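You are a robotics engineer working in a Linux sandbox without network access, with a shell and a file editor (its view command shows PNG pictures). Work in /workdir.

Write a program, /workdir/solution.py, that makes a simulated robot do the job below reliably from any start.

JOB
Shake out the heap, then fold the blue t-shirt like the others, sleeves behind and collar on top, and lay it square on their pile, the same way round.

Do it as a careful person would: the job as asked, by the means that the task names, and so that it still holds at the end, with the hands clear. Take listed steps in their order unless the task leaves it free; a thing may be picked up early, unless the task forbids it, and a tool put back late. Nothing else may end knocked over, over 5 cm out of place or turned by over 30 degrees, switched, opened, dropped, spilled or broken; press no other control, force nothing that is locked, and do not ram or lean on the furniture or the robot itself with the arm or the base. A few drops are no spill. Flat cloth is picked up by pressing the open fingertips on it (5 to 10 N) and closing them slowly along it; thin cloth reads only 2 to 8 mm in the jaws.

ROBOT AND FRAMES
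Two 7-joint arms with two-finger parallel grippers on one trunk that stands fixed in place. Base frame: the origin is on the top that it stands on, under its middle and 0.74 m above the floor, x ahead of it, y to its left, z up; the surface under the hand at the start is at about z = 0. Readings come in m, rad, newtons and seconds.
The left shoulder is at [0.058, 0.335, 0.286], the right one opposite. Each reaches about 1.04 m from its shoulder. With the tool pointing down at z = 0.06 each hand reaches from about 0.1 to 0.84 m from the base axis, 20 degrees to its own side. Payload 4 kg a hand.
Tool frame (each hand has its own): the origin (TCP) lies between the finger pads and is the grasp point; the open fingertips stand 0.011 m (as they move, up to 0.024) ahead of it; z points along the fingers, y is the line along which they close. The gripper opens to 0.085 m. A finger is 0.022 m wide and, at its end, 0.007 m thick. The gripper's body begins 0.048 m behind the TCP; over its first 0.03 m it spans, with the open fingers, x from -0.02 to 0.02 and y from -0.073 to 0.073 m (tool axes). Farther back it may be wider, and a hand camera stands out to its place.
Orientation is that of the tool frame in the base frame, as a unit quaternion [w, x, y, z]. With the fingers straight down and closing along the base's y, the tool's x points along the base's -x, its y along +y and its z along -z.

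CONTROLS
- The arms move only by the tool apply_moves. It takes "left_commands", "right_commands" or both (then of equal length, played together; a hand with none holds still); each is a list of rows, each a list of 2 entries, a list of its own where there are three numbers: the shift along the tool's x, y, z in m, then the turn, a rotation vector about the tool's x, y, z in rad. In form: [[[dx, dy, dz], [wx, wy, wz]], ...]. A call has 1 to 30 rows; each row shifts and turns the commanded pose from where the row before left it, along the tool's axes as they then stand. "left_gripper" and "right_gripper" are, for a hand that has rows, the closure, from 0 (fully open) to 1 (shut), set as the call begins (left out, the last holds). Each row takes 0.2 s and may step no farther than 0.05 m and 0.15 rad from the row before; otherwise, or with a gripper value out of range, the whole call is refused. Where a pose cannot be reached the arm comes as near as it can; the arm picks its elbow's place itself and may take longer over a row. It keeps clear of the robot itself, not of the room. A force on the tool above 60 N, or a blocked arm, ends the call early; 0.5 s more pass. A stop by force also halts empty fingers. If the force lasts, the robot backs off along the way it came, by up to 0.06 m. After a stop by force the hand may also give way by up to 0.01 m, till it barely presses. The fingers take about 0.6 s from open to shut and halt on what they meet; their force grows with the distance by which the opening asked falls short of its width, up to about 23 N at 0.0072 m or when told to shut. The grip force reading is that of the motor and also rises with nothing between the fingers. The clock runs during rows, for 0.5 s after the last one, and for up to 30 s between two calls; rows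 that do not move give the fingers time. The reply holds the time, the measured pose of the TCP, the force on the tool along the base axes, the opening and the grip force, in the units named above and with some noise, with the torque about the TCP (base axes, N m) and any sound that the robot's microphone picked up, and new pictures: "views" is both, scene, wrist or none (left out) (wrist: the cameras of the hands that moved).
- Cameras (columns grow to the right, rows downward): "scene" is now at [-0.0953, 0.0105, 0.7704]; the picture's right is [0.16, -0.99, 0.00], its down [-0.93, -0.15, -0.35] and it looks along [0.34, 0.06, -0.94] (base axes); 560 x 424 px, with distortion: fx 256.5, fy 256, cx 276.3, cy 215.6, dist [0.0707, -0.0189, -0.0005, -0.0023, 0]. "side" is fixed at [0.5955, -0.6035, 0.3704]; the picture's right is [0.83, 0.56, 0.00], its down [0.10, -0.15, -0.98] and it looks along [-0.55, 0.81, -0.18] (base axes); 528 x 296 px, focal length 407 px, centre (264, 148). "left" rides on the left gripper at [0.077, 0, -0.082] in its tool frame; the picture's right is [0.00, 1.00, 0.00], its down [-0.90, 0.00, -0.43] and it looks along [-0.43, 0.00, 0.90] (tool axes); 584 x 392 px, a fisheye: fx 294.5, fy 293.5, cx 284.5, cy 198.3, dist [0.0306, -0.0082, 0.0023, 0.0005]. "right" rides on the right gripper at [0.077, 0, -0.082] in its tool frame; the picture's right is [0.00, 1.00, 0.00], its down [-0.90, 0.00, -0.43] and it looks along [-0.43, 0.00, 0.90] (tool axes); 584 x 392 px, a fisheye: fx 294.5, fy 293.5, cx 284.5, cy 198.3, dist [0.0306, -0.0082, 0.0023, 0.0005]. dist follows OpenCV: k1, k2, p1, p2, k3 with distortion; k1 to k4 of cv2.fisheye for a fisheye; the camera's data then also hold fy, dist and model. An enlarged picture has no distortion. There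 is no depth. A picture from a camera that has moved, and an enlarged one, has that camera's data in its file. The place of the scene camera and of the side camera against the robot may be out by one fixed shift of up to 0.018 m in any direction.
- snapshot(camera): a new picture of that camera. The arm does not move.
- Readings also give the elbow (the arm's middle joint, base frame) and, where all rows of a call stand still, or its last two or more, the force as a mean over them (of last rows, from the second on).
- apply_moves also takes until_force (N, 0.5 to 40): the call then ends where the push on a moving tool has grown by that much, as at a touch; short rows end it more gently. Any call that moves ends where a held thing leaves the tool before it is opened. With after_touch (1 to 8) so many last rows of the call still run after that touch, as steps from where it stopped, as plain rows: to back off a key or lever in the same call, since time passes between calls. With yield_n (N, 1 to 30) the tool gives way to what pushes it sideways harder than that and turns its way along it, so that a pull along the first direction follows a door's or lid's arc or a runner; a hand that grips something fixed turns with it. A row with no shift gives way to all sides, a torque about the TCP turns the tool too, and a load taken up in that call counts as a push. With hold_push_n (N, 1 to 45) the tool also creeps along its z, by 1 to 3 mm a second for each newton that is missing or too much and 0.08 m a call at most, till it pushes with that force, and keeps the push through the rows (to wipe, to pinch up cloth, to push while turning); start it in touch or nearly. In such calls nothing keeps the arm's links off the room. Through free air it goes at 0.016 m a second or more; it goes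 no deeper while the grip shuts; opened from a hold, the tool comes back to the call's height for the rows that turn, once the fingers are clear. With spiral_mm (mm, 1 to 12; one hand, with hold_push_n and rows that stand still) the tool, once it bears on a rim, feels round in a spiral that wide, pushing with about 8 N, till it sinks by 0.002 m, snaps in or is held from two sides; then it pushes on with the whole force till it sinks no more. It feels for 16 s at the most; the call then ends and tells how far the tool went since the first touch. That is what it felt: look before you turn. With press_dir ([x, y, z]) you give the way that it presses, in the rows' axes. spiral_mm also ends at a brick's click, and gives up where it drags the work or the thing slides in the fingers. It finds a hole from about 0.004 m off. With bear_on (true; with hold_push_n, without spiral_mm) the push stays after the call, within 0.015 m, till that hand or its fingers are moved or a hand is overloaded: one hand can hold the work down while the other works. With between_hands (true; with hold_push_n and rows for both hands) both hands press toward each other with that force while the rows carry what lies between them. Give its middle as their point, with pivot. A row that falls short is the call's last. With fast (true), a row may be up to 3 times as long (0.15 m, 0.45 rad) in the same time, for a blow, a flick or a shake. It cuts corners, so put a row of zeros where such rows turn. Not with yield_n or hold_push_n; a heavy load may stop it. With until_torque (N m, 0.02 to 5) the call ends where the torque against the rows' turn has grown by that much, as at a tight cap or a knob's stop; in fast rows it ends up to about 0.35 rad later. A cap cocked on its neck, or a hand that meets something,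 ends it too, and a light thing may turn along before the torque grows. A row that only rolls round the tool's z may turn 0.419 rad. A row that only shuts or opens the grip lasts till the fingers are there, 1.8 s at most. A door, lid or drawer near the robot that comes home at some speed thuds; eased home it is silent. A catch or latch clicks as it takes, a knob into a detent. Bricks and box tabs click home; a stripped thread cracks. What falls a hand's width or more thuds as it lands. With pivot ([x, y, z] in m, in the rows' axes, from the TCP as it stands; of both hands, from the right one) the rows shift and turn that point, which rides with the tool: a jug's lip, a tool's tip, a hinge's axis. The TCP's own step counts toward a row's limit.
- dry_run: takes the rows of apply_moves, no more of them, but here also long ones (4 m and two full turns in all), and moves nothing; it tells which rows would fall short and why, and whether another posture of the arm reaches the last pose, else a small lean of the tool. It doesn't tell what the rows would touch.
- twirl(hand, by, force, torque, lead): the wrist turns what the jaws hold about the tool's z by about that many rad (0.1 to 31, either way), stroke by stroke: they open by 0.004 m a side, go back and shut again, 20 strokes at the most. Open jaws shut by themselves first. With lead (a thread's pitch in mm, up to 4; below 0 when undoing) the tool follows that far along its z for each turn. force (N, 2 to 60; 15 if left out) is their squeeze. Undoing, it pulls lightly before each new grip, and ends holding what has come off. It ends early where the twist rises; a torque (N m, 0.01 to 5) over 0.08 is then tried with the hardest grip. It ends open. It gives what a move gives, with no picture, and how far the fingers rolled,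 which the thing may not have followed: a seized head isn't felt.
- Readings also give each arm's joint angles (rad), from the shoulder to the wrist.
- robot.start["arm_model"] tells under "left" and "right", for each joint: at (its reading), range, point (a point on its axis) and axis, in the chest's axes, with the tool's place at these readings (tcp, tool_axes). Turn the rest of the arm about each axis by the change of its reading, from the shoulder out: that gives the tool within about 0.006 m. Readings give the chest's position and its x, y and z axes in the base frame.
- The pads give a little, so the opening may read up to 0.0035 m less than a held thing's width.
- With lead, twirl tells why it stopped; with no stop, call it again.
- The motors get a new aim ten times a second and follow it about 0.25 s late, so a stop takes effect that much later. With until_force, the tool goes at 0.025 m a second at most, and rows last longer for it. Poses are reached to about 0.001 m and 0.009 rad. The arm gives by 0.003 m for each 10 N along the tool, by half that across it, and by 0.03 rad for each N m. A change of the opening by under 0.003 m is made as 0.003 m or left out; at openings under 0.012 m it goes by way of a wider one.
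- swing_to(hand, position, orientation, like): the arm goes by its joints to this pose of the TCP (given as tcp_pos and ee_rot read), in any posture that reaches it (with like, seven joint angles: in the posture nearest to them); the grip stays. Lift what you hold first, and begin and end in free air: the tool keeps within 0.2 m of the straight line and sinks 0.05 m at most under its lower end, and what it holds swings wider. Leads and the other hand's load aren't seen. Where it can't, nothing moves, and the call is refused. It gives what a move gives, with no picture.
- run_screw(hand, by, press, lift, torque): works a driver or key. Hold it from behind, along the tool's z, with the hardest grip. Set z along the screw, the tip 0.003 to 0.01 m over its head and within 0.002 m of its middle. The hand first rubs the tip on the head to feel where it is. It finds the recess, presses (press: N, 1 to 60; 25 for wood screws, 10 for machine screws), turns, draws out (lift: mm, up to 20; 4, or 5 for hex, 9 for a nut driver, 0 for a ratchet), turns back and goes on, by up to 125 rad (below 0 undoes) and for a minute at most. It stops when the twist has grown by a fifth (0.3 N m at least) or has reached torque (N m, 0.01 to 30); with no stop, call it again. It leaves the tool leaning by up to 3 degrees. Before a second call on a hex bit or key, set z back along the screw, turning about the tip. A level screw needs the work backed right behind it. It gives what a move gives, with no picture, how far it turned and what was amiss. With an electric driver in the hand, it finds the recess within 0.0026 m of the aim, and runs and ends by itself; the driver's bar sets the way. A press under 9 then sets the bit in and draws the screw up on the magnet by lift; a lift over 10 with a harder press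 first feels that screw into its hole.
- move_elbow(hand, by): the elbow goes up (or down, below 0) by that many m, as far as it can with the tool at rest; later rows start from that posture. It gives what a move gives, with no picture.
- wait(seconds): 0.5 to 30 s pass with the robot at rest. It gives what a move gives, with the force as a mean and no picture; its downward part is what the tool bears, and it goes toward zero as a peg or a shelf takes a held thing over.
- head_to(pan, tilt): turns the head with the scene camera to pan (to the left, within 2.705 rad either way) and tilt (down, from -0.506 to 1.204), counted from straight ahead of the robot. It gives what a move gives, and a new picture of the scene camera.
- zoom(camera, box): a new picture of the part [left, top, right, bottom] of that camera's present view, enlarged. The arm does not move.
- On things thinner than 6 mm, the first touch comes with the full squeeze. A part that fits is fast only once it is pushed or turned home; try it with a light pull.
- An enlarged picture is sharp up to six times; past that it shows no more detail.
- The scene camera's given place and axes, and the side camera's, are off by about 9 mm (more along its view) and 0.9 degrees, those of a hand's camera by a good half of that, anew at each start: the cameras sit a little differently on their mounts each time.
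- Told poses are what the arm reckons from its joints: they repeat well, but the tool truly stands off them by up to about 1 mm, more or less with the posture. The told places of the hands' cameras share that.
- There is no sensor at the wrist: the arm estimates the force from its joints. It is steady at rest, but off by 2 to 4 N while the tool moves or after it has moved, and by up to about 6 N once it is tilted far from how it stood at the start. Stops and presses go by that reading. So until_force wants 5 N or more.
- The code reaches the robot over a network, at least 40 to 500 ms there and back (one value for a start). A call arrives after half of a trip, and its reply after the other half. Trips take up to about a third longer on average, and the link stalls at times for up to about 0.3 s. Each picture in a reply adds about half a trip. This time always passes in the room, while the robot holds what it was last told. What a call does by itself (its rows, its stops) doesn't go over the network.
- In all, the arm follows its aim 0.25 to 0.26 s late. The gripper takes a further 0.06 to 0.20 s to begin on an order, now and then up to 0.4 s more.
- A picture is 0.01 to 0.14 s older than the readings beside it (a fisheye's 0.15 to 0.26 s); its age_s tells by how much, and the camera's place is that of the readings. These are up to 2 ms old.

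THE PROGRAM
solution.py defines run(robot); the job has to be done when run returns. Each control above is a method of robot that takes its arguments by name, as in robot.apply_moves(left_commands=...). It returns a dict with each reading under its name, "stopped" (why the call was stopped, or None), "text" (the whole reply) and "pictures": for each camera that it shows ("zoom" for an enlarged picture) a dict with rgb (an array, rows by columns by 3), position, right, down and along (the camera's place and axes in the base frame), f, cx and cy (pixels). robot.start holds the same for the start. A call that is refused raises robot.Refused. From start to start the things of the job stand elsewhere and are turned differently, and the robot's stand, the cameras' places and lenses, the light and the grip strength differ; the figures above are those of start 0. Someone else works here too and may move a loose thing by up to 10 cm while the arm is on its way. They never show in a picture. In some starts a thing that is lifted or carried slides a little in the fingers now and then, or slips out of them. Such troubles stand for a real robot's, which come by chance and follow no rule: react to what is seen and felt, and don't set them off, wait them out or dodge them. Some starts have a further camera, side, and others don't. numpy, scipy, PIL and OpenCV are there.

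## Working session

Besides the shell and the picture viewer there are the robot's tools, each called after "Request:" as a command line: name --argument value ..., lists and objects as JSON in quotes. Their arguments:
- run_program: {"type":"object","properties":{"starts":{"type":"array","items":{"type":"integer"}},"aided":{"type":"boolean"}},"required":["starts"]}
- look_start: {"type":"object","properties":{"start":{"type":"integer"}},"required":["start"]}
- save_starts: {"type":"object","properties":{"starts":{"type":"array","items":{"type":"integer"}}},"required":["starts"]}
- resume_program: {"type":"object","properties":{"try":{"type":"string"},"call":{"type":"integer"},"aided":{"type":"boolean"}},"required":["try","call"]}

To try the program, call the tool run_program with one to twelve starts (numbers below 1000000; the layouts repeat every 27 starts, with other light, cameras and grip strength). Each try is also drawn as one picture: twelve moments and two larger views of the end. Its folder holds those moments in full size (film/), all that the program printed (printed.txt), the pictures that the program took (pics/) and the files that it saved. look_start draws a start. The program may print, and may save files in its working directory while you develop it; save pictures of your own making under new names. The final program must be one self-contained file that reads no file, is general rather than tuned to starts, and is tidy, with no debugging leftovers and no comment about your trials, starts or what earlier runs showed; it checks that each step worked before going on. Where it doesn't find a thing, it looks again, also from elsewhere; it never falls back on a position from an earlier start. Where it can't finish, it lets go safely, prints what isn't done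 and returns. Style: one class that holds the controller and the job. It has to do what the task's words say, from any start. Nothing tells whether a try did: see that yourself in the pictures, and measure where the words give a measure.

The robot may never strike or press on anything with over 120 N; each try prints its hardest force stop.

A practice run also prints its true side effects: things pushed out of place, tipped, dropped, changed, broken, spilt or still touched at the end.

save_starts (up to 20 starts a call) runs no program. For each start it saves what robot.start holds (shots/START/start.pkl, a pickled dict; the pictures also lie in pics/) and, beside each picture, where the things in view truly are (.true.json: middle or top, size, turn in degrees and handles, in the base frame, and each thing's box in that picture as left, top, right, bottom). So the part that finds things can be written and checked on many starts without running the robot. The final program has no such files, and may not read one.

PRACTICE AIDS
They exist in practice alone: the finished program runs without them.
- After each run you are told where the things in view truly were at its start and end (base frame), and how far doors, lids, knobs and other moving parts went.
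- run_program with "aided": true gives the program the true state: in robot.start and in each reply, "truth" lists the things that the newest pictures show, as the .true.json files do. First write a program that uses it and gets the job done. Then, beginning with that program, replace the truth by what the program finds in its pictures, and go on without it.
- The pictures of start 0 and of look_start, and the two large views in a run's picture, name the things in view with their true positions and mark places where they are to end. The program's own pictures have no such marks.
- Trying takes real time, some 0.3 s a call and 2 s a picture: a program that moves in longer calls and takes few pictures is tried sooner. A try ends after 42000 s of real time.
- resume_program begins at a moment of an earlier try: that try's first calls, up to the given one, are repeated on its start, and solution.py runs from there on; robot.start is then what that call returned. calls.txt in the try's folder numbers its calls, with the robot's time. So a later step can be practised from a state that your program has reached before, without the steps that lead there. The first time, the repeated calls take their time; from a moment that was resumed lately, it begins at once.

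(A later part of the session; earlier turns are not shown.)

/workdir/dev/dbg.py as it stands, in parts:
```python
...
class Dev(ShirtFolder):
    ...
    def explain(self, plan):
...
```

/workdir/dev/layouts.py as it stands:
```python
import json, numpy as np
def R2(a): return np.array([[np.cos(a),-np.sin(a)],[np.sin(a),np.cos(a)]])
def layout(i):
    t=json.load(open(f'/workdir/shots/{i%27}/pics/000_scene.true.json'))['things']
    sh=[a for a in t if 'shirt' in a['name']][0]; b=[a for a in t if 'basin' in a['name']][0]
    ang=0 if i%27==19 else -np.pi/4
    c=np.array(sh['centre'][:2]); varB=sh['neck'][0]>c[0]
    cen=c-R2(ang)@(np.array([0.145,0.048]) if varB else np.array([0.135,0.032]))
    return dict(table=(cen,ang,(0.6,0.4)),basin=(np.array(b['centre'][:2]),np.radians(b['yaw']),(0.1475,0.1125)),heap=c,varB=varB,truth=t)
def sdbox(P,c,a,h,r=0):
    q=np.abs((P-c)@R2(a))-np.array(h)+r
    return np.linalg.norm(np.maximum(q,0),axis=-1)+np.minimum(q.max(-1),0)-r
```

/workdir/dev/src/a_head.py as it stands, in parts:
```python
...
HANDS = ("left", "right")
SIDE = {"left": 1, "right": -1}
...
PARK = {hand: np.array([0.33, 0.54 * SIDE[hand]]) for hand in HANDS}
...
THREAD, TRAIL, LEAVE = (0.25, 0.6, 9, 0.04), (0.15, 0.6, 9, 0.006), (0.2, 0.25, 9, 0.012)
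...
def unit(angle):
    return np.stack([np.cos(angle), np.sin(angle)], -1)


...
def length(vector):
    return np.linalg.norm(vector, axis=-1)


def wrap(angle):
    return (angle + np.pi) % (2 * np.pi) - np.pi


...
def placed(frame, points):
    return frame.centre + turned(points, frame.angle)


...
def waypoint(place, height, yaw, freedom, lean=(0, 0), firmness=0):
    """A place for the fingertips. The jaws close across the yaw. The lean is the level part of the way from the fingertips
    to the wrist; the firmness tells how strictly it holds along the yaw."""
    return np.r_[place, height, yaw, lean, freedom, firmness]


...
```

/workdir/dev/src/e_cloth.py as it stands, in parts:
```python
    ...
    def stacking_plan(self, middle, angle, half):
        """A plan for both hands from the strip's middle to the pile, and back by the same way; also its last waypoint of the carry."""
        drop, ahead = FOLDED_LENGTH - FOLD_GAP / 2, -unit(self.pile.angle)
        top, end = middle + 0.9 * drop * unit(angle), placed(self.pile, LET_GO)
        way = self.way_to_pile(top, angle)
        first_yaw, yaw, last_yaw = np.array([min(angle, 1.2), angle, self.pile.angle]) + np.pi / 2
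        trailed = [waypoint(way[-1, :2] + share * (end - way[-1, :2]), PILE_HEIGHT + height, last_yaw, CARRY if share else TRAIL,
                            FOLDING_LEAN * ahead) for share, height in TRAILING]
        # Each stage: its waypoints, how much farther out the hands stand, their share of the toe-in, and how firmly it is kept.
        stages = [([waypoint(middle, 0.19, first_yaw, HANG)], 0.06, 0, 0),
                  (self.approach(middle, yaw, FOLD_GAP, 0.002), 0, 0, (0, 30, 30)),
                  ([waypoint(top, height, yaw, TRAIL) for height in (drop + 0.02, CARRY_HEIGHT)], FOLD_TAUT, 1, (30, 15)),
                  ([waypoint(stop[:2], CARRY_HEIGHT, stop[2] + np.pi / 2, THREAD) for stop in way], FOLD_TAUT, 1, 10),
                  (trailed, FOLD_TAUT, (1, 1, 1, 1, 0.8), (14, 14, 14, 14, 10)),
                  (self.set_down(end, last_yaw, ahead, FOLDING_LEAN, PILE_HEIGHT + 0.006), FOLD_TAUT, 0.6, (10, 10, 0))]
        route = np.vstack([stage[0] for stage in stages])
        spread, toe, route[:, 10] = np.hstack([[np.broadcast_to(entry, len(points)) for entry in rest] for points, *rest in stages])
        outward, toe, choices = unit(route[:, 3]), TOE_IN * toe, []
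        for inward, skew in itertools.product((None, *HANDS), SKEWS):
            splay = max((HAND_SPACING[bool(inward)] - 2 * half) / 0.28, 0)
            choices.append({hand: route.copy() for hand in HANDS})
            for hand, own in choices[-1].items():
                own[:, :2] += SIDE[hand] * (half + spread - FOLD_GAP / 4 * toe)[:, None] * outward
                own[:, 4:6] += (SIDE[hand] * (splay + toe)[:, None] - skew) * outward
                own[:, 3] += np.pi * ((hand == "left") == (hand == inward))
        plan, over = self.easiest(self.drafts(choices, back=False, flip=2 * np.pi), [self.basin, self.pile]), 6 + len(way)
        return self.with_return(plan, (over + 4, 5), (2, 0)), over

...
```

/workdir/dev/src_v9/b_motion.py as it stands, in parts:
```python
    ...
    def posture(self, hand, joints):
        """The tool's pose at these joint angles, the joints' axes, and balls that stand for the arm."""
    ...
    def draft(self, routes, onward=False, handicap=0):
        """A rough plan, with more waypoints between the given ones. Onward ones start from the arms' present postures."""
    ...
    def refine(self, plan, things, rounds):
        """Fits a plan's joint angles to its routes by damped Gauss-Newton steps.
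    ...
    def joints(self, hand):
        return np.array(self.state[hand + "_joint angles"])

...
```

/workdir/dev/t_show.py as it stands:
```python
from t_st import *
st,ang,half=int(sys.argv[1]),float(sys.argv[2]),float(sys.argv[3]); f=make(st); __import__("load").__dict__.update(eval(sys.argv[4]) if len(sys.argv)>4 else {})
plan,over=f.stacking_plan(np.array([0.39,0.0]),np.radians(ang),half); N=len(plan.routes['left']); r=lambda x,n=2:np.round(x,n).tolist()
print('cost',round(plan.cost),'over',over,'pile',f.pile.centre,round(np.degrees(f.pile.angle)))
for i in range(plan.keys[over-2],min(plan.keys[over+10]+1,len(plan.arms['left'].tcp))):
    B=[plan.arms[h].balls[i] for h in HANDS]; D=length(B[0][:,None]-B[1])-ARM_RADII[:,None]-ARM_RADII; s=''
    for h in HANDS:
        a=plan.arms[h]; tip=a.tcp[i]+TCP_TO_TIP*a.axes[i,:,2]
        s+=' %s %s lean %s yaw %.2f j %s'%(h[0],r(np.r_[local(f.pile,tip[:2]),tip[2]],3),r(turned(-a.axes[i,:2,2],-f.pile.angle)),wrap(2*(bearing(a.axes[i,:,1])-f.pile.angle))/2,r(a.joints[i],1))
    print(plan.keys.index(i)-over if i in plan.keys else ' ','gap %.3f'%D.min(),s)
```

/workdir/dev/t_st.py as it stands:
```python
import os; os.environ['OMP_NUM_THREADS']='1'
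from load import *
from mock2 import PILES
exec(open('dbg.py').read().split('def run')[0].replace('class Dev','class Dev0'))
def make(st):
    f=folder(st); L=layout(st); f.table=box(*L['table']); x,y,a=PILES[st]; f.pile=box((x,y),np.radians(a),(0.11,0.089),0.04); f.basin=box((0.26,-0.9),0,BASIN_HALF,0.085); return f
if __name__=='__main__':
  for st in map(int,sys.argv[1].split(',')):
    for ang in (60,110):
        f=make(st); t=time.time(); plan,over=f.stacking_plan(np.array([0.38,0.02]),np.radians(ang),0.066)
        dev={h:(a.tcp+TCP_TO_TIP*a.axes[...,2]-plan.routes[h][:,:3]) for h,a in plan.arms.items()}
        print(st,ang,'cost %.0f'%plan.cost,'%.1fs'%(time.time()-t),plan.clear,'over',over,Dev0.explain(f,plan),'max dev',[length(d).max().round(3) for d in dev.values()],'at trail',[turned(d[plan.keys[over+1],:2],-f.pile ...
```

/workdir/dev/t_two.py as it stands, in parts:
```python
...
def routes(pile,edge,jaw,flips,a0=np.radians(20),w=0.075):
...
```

```bash
cd /workdir/dev; export OMP_NUM_THREADS=1; cat load.py | head -40; cat > t_flip.py <<'E'
from t_st import *
import load
from multiprocessing import Pool
HALF=0.056; V=eval(sys.argv[1]) if len(sys.argv)>1 else {}; Q3=V.pop('Q3',0)
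CASES=[(st,a) for st in eval(os.environ.get("L","(8,14,21)")) for a in eval(os.environ.get("A","(68,110)"))]
def one(c):
    f=make(c[0]); load.__dict__.update(V); t=time.time()
    if Q3:
        up=f.elbow_up; load.PARK['left']=np.array([0.40,0.22])
        def eu(hand,route):
            j=up(hand,route)
            if hand=='left': j[:,0]-=np.pi; j[:,1]*=-1; j[:,2]=Q3
            return j
        f.elbow_up=eu
    plan,over=f.stacking_plan(np.array([0.39,0.0]),np.radians(c[1]),HALF)
    k=plan.keys[4]; cam=[round(float(SIDE[h]*plan.arms[h].axes[k,:2,0]@unit(np.radians(c[1]+90)))) for h in HANDS]
    line=plan.routes['left'][:,:2]-plan.routes['right'][:,:2]; N=len(line); line/=length(line)[:,None]
    roll=np.array([SIDE[h]*-(plan.arms[h].axes[:N,:2,2]*line).sum(1) for h in HANDS]); d=roll-roll[:,k:k+1]; r=lambda x,n=2:np.round(x,n).tolist()
    pitch=[r(-plan.arms[h].axes[plan.keys[over+1],:2,2]@unit(f.pile.angle)) for h in HANDS]
    return round(plan.cost),'%.0fs'%(time.time()-t),cam,r(roll[:,k]),'touch',r(d[:,plan.keys[over+1]]),r(d[:,plan.keys[over+2]]),'pitch',pitch,[r(plan.arms['left'].joints[plan.keys[i],:3],1) for i in (0,4,over+1)],Dev0.explain(f,plan)
if __name__=='__main__':
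    t=time.time(); R=Pool(2).map(one,CASES)
    for c,r in zip(CASES,R): print(c,*r)
    print('sum',sum(r[0] for r in R),'%.0fs'%(time.time()-t))
E
for q in 0 2.75 -2.75; do python3 t_flip.py "dict(SKEWS=(0,),Q3=$q)"; done
```

```text
import sys,time,pickle,json,os; sys.path.insert(0,'/workdir/dev')
PARTS=[n for n in ('a_head','b_motion','c_see','d_room','e_cloth','f_job') if os.path.exists('/workdir/dev/src/'+n+'.py')]
SRC=''.join(open('/workdir/dev/src/'+n+'.py').read() for n in PARTS)
exec(compile(SRC,'sol','exec'))
from layouts import layout
def pic(path,cam=None):
    p=json.load(open(path+'.json')); p['rgb']=cv2.imread(path+'.png')[:,:,::-1].copy(); p['camera']=cam or {'zoom':'scene'}.get(path.split('_')[-1],path.split('_')[-1]); return p
def folder(st=1):
    class R: start=pickle.load(open(f'/workdir/shots/{st%27}/start.pkl','rb'))
    return ShirtFolder(R)
def show(im): return np.clip(np.transpose(im,(1,0,2))[::-1,::-1,::-1],0,255).astype(np.uint8).copy()
import glob,ast
def pics(run):
    return [n[:-4] for n in sorted(glob.glob(f'/workdir/runs/{run}/pics/*.png')) if not os.path.basename(n).startswith('000')]
def survey7(st):
    N=pics(f'007_start{st}'); Z=[n for n in N if n.endswith('zoom')]; S=[n for n in N if n.endswith('scene')]; W=[n for n in N if n.endswith(('left','right'))]
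    before=lambda z: [s for s in S if s<z][-1]
    PT=[ast.literal_eval(l[3:]) for l in open(f'/workdir/runs/007_start{st}/log.txt') if l.startswith('PT')][-1]
    B=[ast.literal_eval(l[2:]) for l in open(f'/workdir/runs/007_start{st}/log.txt') if l.startswith('B ')]
    return SimpleNamespace(front=pic(before(Z[0])),zf=pic(Z[0]),back=pic(before(Z[1])),zb=pic(Z[1]),wr=[pic(w) for w in W[:4]],aside=pic(before(Z[2])),za=pic(Z[2]),hover=[pic(W[4]),pic(W[-1])],pw=pic(W[5]),PT=PT,Ba=B[3])
(8, 68) 70 3s [1, -1] [0.19, 0.19] touch [0.02, -0.01] [0.1, 0.1] pitch [-0.45, -0.83] [[0.4, 0.0, 0.9], [1.1, 0.6, 0.2], [2.9, 0.4, -0.9]] {'ltoe': '9@11', 'rlean': '7@10', 'rtoe': '11@11', 'smooth': 22}
(8, 110) 69 5s [1, -1] [0.19, 0.19] touch [0.02, -0.0] [0.1, 0.1] pitch [-0.46, -0.83] [[0.5, -0.0, 0.9], [1.2, 0.7, 0.3], [2.9, 0.4, -0.9]] {'ltoe': '9@12', 'rlean': '7@11', 'rtoe': '11@12', 'smooth': 23}
(14, 68) 86 3s [1, -1] [0.18, 0.19] touch [-0.02, -0.04] [0.03, 0.02] pitch [-0.36, -0.78] [[0.4, 0.0, 0.9], [1.1, 0.6, 0.2], [2.9, 0.2, -0.7]] {'llean': '4@12', 'ltoe': '16@11', 'rlean': '6@10', 'rtoe': '19@11', 'smooth': 22}
(14, 110) 83 3s [1, -1] [0.19, 0.19] touch [-0.01, -0.04] [0.05, 0.01] pitch [-0.37, -0.79] [[0.6, -0.1, 1.0], [1.3, 0.7, 0.4], [2.9, 0.2, -0.6]] {'ltoe': '14@12', 'rlean': '6@11', 'rtoe': '20@12', 'smooth': 23}
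(21, 68) 99 4s [1, -1] [0.19, 0.18] touch [0.03, -0.08] [0.17, -0.07] pitch [-0.41, -0.84] [[0.4, 0.0, 0.9], [1.1, 0.6, 0.2], [2.9, 0.2, -0.8]] {'ltoe': '8@11', 'rpos': '5@10', 'rlean': '9@10', 'rtoe': '32@11', 'arms': '3@12', 'smooth': 24}
(21, 110) 99 3s [1, -1] [0.19, 0.18] touch [0.03, -0.08] [0.16, -0.08] pitch [-0.42, -0.84] [[0.5, -0.1, 0.9], [1.3, 0.7, 0.3], [2.9, 0.2, -0.8]] {'ltoe': '8@12', 'rpos': '5@11', 'rlean': '9@11', 'rtoe': '33@12', 'arms': '3@13', 'smooth': 25}
sum 506 11s
(8, 68) 110 4s [1, -1] [0.18, 0.19] touch [0.08, -0.03] [0.16, 0.09] pitch [-0.15, -0.83] [[-2.9, -0.1, 2.9], [-2.4, -0.6, 2.9], [0.0, -0.4, 2.1]] {'llean': '7@6', 'ltoe': '7@11', 'rpos': '4@10', 'rlean': '7@10', 'rtoe': '12@11', 'arms': '5@10', 'smooth': 51}
(8, 110) 118 5s [1, -1] [0.17, 0.19] touch [0.06, -0.03] [0.14, 0.09] pitch [-0.27, -0.83] [[-2.9, -0.1, 2.9], [-2.3, -0.7, 3.0], [-0.1, -0.3, 2.2]] {'lpos': '11@13', 'llean': '4@8', 'ltoe': '14@12', 'rpos': '4@11', 'rlean': '7@11', 'rtoe': '12@12', 'arms': '11@2', 'smooth': 38}
(14, 68) 98 4s [1, -1] [0.18, 0.19] touch [0.01, -0.05] [0.11, -0.0] pitch [-0.16, -0.79] [[-2.9, -0.1, 2.9], [-2.4, -0.6, 2.9], [-0.3, -0.2, 2.3]] {'llean': '10@7', 'ltoe': '13@11', 'rpos': '4@10', 'rlean': '7@10', 'rtoe': '19@11', 'smooth': 28}
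(14, 110) 104 4s [1, -1] [0.17, 0.19] touch [-0.01, -0.04] [0.09, 0.01] pitch [-0.17, -0.78] [[-2.9, -0.1, 2.9], [-2.3, -0.7, 3.0], [-0.3, -0.2, 2.3]] {'llean': '6@13', 'ltoe': '17@12', 'rpos': '5@11', 'rlean': '7@11', 'rtoe': '17@12', 'arms': '3@13', 'smooth': 32}
(21, 68) 131 4s [1, -1] [0.18, 0.19] touch [0.06, -0.13] [0.14, -0.06] pitch [-0.22, -0.83] [[-2.9, -0.1, 2.9], [-2.4, -0.6, 2.9], [-0.2, -0.2, 2.2]] {'lpos': '4@10', 'llean': '11@7', 'ltoe': '11@10', 'rpos': '10@11', 'rlean': '8@10', 'rtoe': '41@11', 'arms': '3@11', 'smooth': 31}
(21, 110) 125 5s [1, -1] [0.17, 0.19] touch [0.06, -0.14] [0.18, -0.06] pitch [-0.2, -0.84] [[-2.9, -0.1, 2.9], [-2.3, -0.7, 3.0], [-0.2, -0.3, 2.1]] {'lpos': '4@11', 'llean': '5@13', 'ltoe': '10@12', 'rpos': '7@12', 'rlean': '8@11', 'rtoe': '36@12', 'arms': '4@12', 'smooth': 37}
sum 686 14s
(8, 68) 384 4s [1, -1] [0.18, 0.19] touch [0.09, 0.07] [0.16, 0.1] pitch [-0.07, -0.69] [[-2.3, -0.1, -2.6], [-2.1, -0.6, -2.9], [1.0, -0.3, -3.0]] {'lpos': '10@8', 'llean': '8@8', 'ltoe': '61@8', 'rpos': '5@8', 'rlean': '8@8', 'rtoe': '95@8', 'ryaw': '13@8', 'arms': '24@8', 'smooth': 64}
(8, 110) 59 4s [1, -1] [0.19, 0.19] touch [0.14, 0.05] [0.18, 0.12] pitch [-0.23, -0.78] [[-2.0, -0.2, -2.2], [-1.8, -0.8, -2.6], [0.8, -0.3, -2.9]] {'rlean': '6@11', 'rtoe': '5@12', 'smooth': 31}
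(14, 68) 385 3s [1, -1] [0.18, 0.19] touch [0.1, 0.02] [0.16, 0.06] pitch [-0.06, -0.72] [[-2.4, -0.2, -2.6], [-2.1, -0.6, -2.9], [0.6, -0.3, -2.9]] {'lpos': '12@8', 'llean': '7@8', 'ltoe': '68@8', 'lyaw': '5@8', 'rpos': '7@8', 'rlean': '7@8', 'rtoe': '80@8', 'ryaw': '24@8', 'arms': '32@8', 'smooth': 61}
(14, 110) 430 3s [1, -1] [0.19, 0.18] touch [0.09, 0.03] [0.15, 0.07] pitch [-0.06, -0.72] [[-2.5, -0.1, -2.7], [-1.8, -0.8, -2.6], [0.6, -0.3, -2.9]] {'lpos': '10@9', 'llean': '9@2', 'ltoe': '56@9', 'lyaw': '18@2', 'rpos': '6@9', 'rlean': '14@2', 'rtoe': '73@9', 'ryaw': '40@9', 'arms': '30@9', 'smooth': 96}
(21, 68) 531 3s [-1, -1] [0.12, 0.11] touch [0.08, 0.01] [0.13, -0.02] pitch [-0.34, -0.74] [[-2.0, -0.3, -2.1], [-1.8, -0.7, -2.5], [0.7, -0.1, -2.9]] {'lpos': '15@8', 'llean': '16@16', 'ltoe': '67@8', 'lyaw': '63@3', 'rpos': '14@4', 'rlean': '11@10', 'rtoe': '65@8', 'ryaw': '69@4', 'arms': '40@8', 'smooth': 71}
(21, 110) 454 3s [1, -1] [0.19, 0.19] touch [0.09, -0.07] [0.15, -0.08] pitch [-0.22, -0.75] [[-2.2, -0.1, -2.5], [-1.8, -0.8, -2.6], [0.7, -0.2, -3.0]] {'lpos': '6@9', 'llean': '7@9', 'ltoe': '97@9', 'rpos': '9@9', 'rlean': '12@2', 'rtoe': '78@9', 'ryaw': '32@9', 'arms': '37@9', 'smooth': 80}
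sum 2243 11s
```

```bash
cd /workdir/dev; export OMP_NUM_THREADS=1; cat > t_free.py <<'E'
from t_st import *
import load
V=eval(sys.argv[1]) if len(sys.argv)>1 else {}
rng=np.random.default_rng(0)
for st in eval(os.environ.get("L","(8,14,21)")):
  for x,z in ((0.11,0.236),(0.06,0.215)):
    f=make(st); out=[]
    for cams in ((0,0),(1,0),(0,1)):
      best=None
      for trial in range(10):
        splay=0.17 if any(cams) else 0.05; routes={}
        for h,cam in zip(HANDS,cams):
            o=unit(f.pile.angle+np.pi/2)
            w=waypoint(placed(f.pile,(x,SIDE[h]*0.056)),z,f.pile.angle+np.pi/2+np.pi*((h=='left')==bool(cam)),TRAIL,-0.48*unit(f.pile.angle)+SIDE[h]*(splay+0.2)*o,14); routes[h]=[w,w+1e-6]
        plan=f.draft(routes)
        for h in HANDS:
            j=plan.arms[h].joints.copy()
            if h=='left' and trial:
                j[:,0]=wrap(j[:,0]+rng.normal(0,1)); j[:,2]=rng.normal(0,1)
            j[:,6]=wrap(j[:,6]); plan.arms[h]=f.posture(h,j)
        plan=f.refine(plan,[f.pile],60)
        if best is None or plan.cost<best.cost: best=plan
      toe=[round(float(-SIDE[h]*best.arms[h].axes[0,:2,2]@o-splay),2) for h in HANDS]
      print(st,x,cams,'cost %.1f'%(best.cost/2),'toe',toe,'pitch',[round(float(best.arms[h].axes[0,:2,2]@unit(f.pile.angle)),2) for h in HANDS],best.arms['left'].joints[0].round(1),best.arms['right'].joints[0].round(1))
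E
python3 t_free.py
```

```text
8 0.11 (0, 0) cost 3.4 toe [0.17, 0.11] pitch [0.13, 0.81] [-2.4  0.2 -0.1  1.8 -0.2  1.3  2.9] [ 1.7  1.  -0.4  0.9  1.3  0.8  0. ]
8 0.11 (1, 0) cost 7.7 toe [0.15, 0.06] pitch [-0.24, 0.72] [-1.2  0.8  1.5  1.6 -0.5  1.7  0.2] [ 1.7  1.  -0.2  0.9  0.9  0.7  0.3]
8 0.11 (0, 1) cost 39.7 toe [0.05, -0.07] pitch [0.28, 0.79] [-2.9  0.3 -0.6  1.8 -0.2  1.2  2.9] [ 1.6  1.2 -1.1  0.6  1.9  1.2 -2.8]
8 0.06 (0, 0) cost 1.2 toe [0.2, 0.19] pitch [0.12, 0.78] [ 0.  -0.3  2.4  1.9  0.   1.3  2.9] [ 1.5  1.  -0.8  1.2  1.8  0.9 -0.2]
8 0.06 (1, 0) cost 1.9 toe [0.19, 0.14] pitch [0.13, 0.76] [ 0.5 -0.3  2.9  1.8 -0.1  1.4 -0. ] [ 1.7  0.9 -0.4  1.3  1.5  0.6 -0.3]
8 0.06 (0, 1) cost 40.9 toe [0.17, -0.09] pitch [-0.0, 0.81] [-2.4  0.4 -0.1  1.7 -0.1  1.4  2.9] [ 1.6  1.4 -1.6  0.9  2.4  1.5 -2.9]
14 0.11 (0, 0) cost 4.9 toe [0.17, 0.12] pitch [-0.52, 0.61] [-1.5  0.8  1.3  1.6 -0.2  1.7  2.9] [ 1.7  0.9 -0.1  0.8  0.2  0.7  1.1]
14 0.11 (1, 0) cost 10.9 toe [0.14, 0.03] pitch [-0.27, 0.73] [-1.6  0.8  1.5  1.6 -0.5  1.8  0.2] [ 1.6  0.9 -0.4  1.1  0.9  0.5  0.6]
14 0.11 (0, 1) cost 34.8 toe [0.07, -0.14] pitch [0.32, 0.72] [ 2.9  0.3 -0.7  1.8 -0.2  1.2  2.9] [ 1.7  0.9 -0.4  0.9  0.9  0.8 -2.4]
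14 0.06 (0, 0) cost 3.2 toe [0.17, 0.11] pitch [0.08, 0.73] [-2.9  0.2 -0.2  1.9 -0.1  1.2  2.9] [ 1.7  0.8 -0.3  1.3  1.1  0.4  0.3]
14 0.06 (1, 0) cost 9.9 toe [0.19, 0.02] pitch [0.11, 0.73] [-2.   0.5  1.1  1.8 -0.5  1.5  0.4] [ 1.7  0.8 -0.2  1.3  1.1  0.3  0.3]
14 0.06 (0, 1) cost 47.2 toe [0.13, -0.19] pitch [0.21, 0.58] [ 2.9  0.4 -0.6  1.8 -0.1  1.3  2.9] [ 1.7  1.  -0.6  0.8  1.   1.1 -2.3]
21 0.11 (0, 0) cost 8.7 toe [0.15, 0.03] pitch [0.13, 0.76] [ 0.5 -0.1  2.9  1.9 -0.2  1.3  2.9] [ 1.7  1.  -0.3  0.9  1.   0.7  0.4]
21 0.11 (1, 0) cost 21.4 toe [0.12, -0.07] pitch [0.09, 0.82] [ 0.5 -0.2  2.9  1.8 -0.1  1.4 -0.3] [ 1.7  0.9 -0.2  1.1  1.3  0.6  0.1]
21 0.11 (0, 1) cost 51.5 toe [0.05, -0.15] pitch [0.27, 0.71] [-2.9  0.2 -0.5  1.9 -0.2  1.2  2.8] [ 1.7  1.1 -0.4  0.6  1.   1.  -2.3]
21 0.06 (0, 0) cost 5.0 toe [0.19, 0.09] pitch [0.09, 0.8] [ 0.2 -0.2  2.6  1.9 -0.1  1.2  2.9] [ 1.6  0.9 -0.5  1.3  1.6  0.7 -0.1]
21 0.06 (1, 0) cost 12.7 toe [0.18, -0.0] pitch [0.35, 0.8] [ 0.5 -0.3 -2.9  1.9 -0.4  1.4  0.4] [ 1.6  0.9 -0.4  1.3  1.5  0.6 -0.2]
21 0.06 (0, 1) cost 72.6 toe [0.06, -0.19] pitch [0.21, 0.63] [ 3.   0.3 -0.9  1.9 -0.   1.2  2.6] [ 1.7  1.1 -0.5  0.7  1.1  1.1 -2.1]
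```

```bash
cd /workdir/dev; export OMP_NUM_THREADS=1; cp -r src /tmp/src_keep; sed -i 's/itertools.product((None, \*HANDS), SKEWS)/itertools.product(INWARD, SKEWS)/' src/e_cloth.py; sed -i 's/^HAND_SPACING, SKEWS = .*/&\nINWARD = (None, *HANDS)/' src/a_head.py; L="(8,14,21,25,20,12)" A="(90,)" python3 t_flip.py "dict(SKEWS=(0,-0.14),INWARD=(None,))";  L="(8,14,21,25,20,12)" A="(90,)" python3 t_flip.py "dict(SKEWS=(0,-0.14),INWARD=('left',))"; python3 t_show.py 21 90 0.056 "dict(SKEWS=(0,),INWARD=(None,))" | head -12
```

```text
(8, 90) 273 3s [-1, -1] [0.11, 0.12] touch [0.01, 0.11] [0.09, 0.15] pitch [-0.5, -0.81] [[0.3, 0.1, 0.9], [1.0, 0.7, 0.1], [3.0, 0.2, -0.8]] {'lpos': '10@4', 'llean': '8@18', 'ltoe': '13@3', 'lyaw': '41@3', 'rpos': '11@4', 'rlean': '9@11', 'rtoe': '15@4', 'ryaw': '75@3', 'arms': '21@4', 'smooth': 38}
(14, 90) 243 3s [-1, -1] [0.29, -0.05] touch [0.01, 0.11] [0.09, 0.14] pitch [-0.47, -0.82] [[0.5, 0.2, 1.0], [1.3, 0.7, 0.4], [3.0, 0.3, -0.5]] {'lpos': '9@4', 'llean': '9@18', 'ltoe': '23@4', 'lyaw': '9@3', 'rpos': '9@4', 'rlean': '9@11', 'rtoe': '7@3', 'ryaw': '85@4', 'arms': '18@4', 'smooth': 37}
(21, 90) 242 3s [-1, -1] [0.29, -0.05] touch [-0.03, 0.09] [0.07, 0.11] pitch [-0.52, -0.85] [[0.5, 0.0, 1.0], [1.3, 0.7, 0.3], [3.0, 0.3, -0.7]] {'lpos': '10@4', 'llean': '8@18', 'ltoe': '26@4', 'lyaw': '9@3', 'rpos': '11@4', 'rlean': '11@11', 'rtoe': '8@10', 'ryaw': '73@3', 'arms': '18@4', 'smooth': 35}
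(25, 90) 258 2s [-1, -1] [0.29, -0.05] touch [-0.0, 0.18] [0.09, 0.2] pitch [-0.43, -0.77] [[0.4, 0.1, 1.0], [1.3, 0.7, 0.4], [3.0, 0.4, -0.5]] {'lpos': '9@4', 'llean': '10@18', 'ltoe': '27@4', 'lyaw': '9@3', 'rpos': '9@3', 'rlean': '8@11', 'rtoe': '14@17', 'ryaw': '88@3', 'arms': '19@4', 'smooth': 38}
(20, 90) 262 3s [-1, -1] [0.29, -0.05] touch [0.06, 0.24] [0.09, 0.25] pitch [-0.44, -0.8] [[0.4, 0.0, 0.9], [1.3, 0.7, 0.3], [3.0, 0.5, -0.8]] {'lpos': '9@4', 'llean': '9@18', 'ltoe': '31@4', 'lyaw': '10@3', 'rpos': '9@3', 'rlean': '10@11', 'rtoe': '24@17', 'ryaw': '77@3', 'arms': '18@4', 'smooth': 38}
(12, 90) 260 3s [-1, -1] [0.29, -0.04] touch [-0.04, 0.09] [0.05, 0.16] pitch [-0.44, -0.84] [[0.5, 0.0, 0.9], [1.3, 0.7, 0.3], [3.0, 0.3, -0.9]] {'lpos': '11@4', 'llean': '7@17', 'ltoe': '30@3', 'lyaw': '10@3', 'rpos': '10@3', 'rlean': '11@11', 'rtoe': '20@17', 'ryaw': '77@3', 'arms': '18@4', 'smooth': 38}
sum 1538 8s
(8, 90) 69 3s [1, -1] [0.32, 0.04] touch [-0.0, 0.04] [0.1, 0.1] pitch [-0.47, -0.85] [[0.5, -0.1, 0.9], [1.3, 0.7, 0.3], [3.0, 0.5, -1.0]] {'ltoe': '13@12', 'rlean': '9@11', 'rtoe': '7@12', 'smooth': 20}
(14, 90) 61 2s [1, -1] [0.32, 0.04] touch [0.06, 0.0] [0.15, 0.12] pitch [-0.4, -0.84] [[0.6, -0.2, 1.0], [1.4, 0.7, 0.4], [2.9, 0.4, -0.6]] {'ltoe': '5@12', 'rlean': '8@11', 'rtoe': '10@12', 'smooth': 21}
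(21, 90) 79 2s [1, -1] [0.32, 0.04] touch [0.01, -0.02] [0.12, 0.03] pitch [-0.45, -0.85] [[0.6, -0.2, 1.0], [1.4, 0.7, 0.4], [2.9, 0.4, -0.8]] {'ltoe': '10@12', 'rlean': '9@11', 'rtoe': '17@12', 'smooth': 21}
(25, 90) 47 3s [1, -1] [0.32, 0.04] touch [0.1, 0.06] [0.16, 0.15] pitch [-0.4, -0.82] [[0.5, -0.1, 1.0], [1.4, 0.7, 0.4], [2.9, 0.5, -0.6]] {'rlean': '7@11', 'rtoe': '4@12', 'smooth': 20}
(20, 90) 40 3s [1, -1] [0.32, 0.04] touch [0.1, 0.12] [0.17, 0.17] pitch [-0.44, -0.81] [[0.5, -0.1, 0.9], [1.4, 0.7, 0.4], [2.9, 0.6, -0.9]] {'rlean': '7@11', 'smooth': 18}
(12, 90) 60 2s [1, -1] [0.32, 0.04] touch [0.03, 0.03] [0.1, 0.16] pitch [-0.48, -0.83] [[0.5, -0.1, 0.9], [1.3, 0.7, 0.3], [3.0, 0.5, -1.1]] {'ltoe': '10@12', 'rlean': '7@11', 'rtoe': '6@12', 'smooth': 20}
sum 356 7s
cost 270 over 11 pile [-0.1    0.456] 66
-2 gap 0.012  l [-0.229, -0.153, 0.27] lean [-0.33, 0.24] yaw -0.01 j [2.2, 0.1, -0.2, 1.9, 0.1, 1.6, -2.0] r [-0.223, -0.265, 0.27] lean [0.17, -0.24] yaw -0.04 j [0.9, 0.7, -1.0, 1.3, 0.3, 1.5, 0.9]
  gap 0.011  l [-0.213, -0.054, 0.271] lean [-0.36, 0.28] yaw -0.16 j [2.4, 0.2, -0.3, 1.8, 0.0, 1.6, -2.1] r [-0.217, -0.167, 0.271] lean [0.01, -0.27] yaw -0.18 j [1.1, 0.6, -1.0, 1.3, 0.3, 1.2, 0.6]
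-1 gap 0.011  l [-0.182, 0.035, 0.27] lean [-0.24, 0.35] yaw -0.29 j [2.7, 0.3, -0.4, 1.7, 0.1, 1.6, -2.4] r [-0.195, -0.08, 0.27] lean [-0.15, -0.35] yaw -0.36 j [1.2, 0.6, -0.9, 1.4, 0.4, 1.0, 0.3]
  gap 0.011  l [-0.086, 0.049, 0.272] lean [-0.05, 0.25] yaw -0.13 j [2.9, 0.1, -0.5, 1.8, 0.0, 1.5, -2.9] r [-0.097, -0.063, 0.271] lean [-0.56, -0.21] yaw 0.09 j [1.5, 0.6, -0.7, 1.4, 0.9, 0.8, 0.4]
  gap 0.011  l [0.0, 0.055, 0.271] lean [-0.23, 0.21] yaw -0.14 j [2.9, 0.1, -0.6, 1.9, -0.2, 1.4, -2.9] r [-0.006, -0.056, 0.27] lean [-0.71, -0.2] yaw 0.16 j [1.6, 0.7, -0.5, 1.4, 1.2, 0.7, 0.3]
0 gap 0.010  l [0.075, 0.064, 0.272] lean [-0.41, 0.15] yaw -0.08 j [2.9, 0.1, -0.6, 1.9, -0.4, 1.3, -2.9] r [0.072, -0.046, 0.269] lean [-0.81, -0.16] yaw 0.28 j [1.6, 0.8, -0.4, 1.2, 1.4, 0.6, 0.2]
1 gap 0.007  l [0.108, 0.059, 0.239] lean [-0.5, 0.17] yaw 0.00 j [3.0, 0.2, -0.6, 2.0, -0.5, 1.2, -2.9] r [0.103, -0.05, 0.234] lean [-0.83, -0.11] yaw 0.24 j [1.7, 0.9, -0.3, 1.1, 1.4, 0.6, 0.1]
2 gap 0.006  l [0.038, 0.056, 0.2] lean [-0.41, 0.22] yaw 0.03 j [2.9, 0.3, -0.6, 2.0, -0.3, 1.2, -2.9] r [0.038, -0.056, 0.2] lean [-0.76, -0.09] yaw 0.38 j [1.7, 0.9, -0.4, 1.3, 1.4, 0.7, 0.2]
3 gap 0.011  l [-0.013, 0.056, 0.16] lean [-0.34, 0.23] yaw 0.06 j [2.9, 0.3, -0.5, 2.1, -0.2, 1.1, -2.9] r [-0.013, -0.056, 0.16] lean [-0.69, -0.18] yaw 0.36 j [1.6, 0.8, -0.4, 1.5, 1.5, 0.6, 0.1]
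4 gap 0.011  l [-0.048, 0.056, 0.12] lean [-0.31, 0.23] yaw 0.09 j [2.9, 0.4, -0.4, 2.1, -0.1, 1.0, -2.9] r [-0.048, -0.056, 0.12] lean [-0.61, -0.2] yaw 0.41 j [1.6, 0.8, -0.5, 1.5, 1.4, 0.5, 0.2]
5 gap 0.010  l [-0.074, 0.057, 0.08] lean [-0.26, 0.17] yaw 0.12 j [2.9, 0.5, -0.4, 2.2, -0.1, 0.8, -2.9] r [-0.074, -0.057, 0.08] lean [-0.57, -0.17] yaw 0.39 j [1.6, 0.9, -0.4, 1.6, 1.4, 0.6, 0.1]
```

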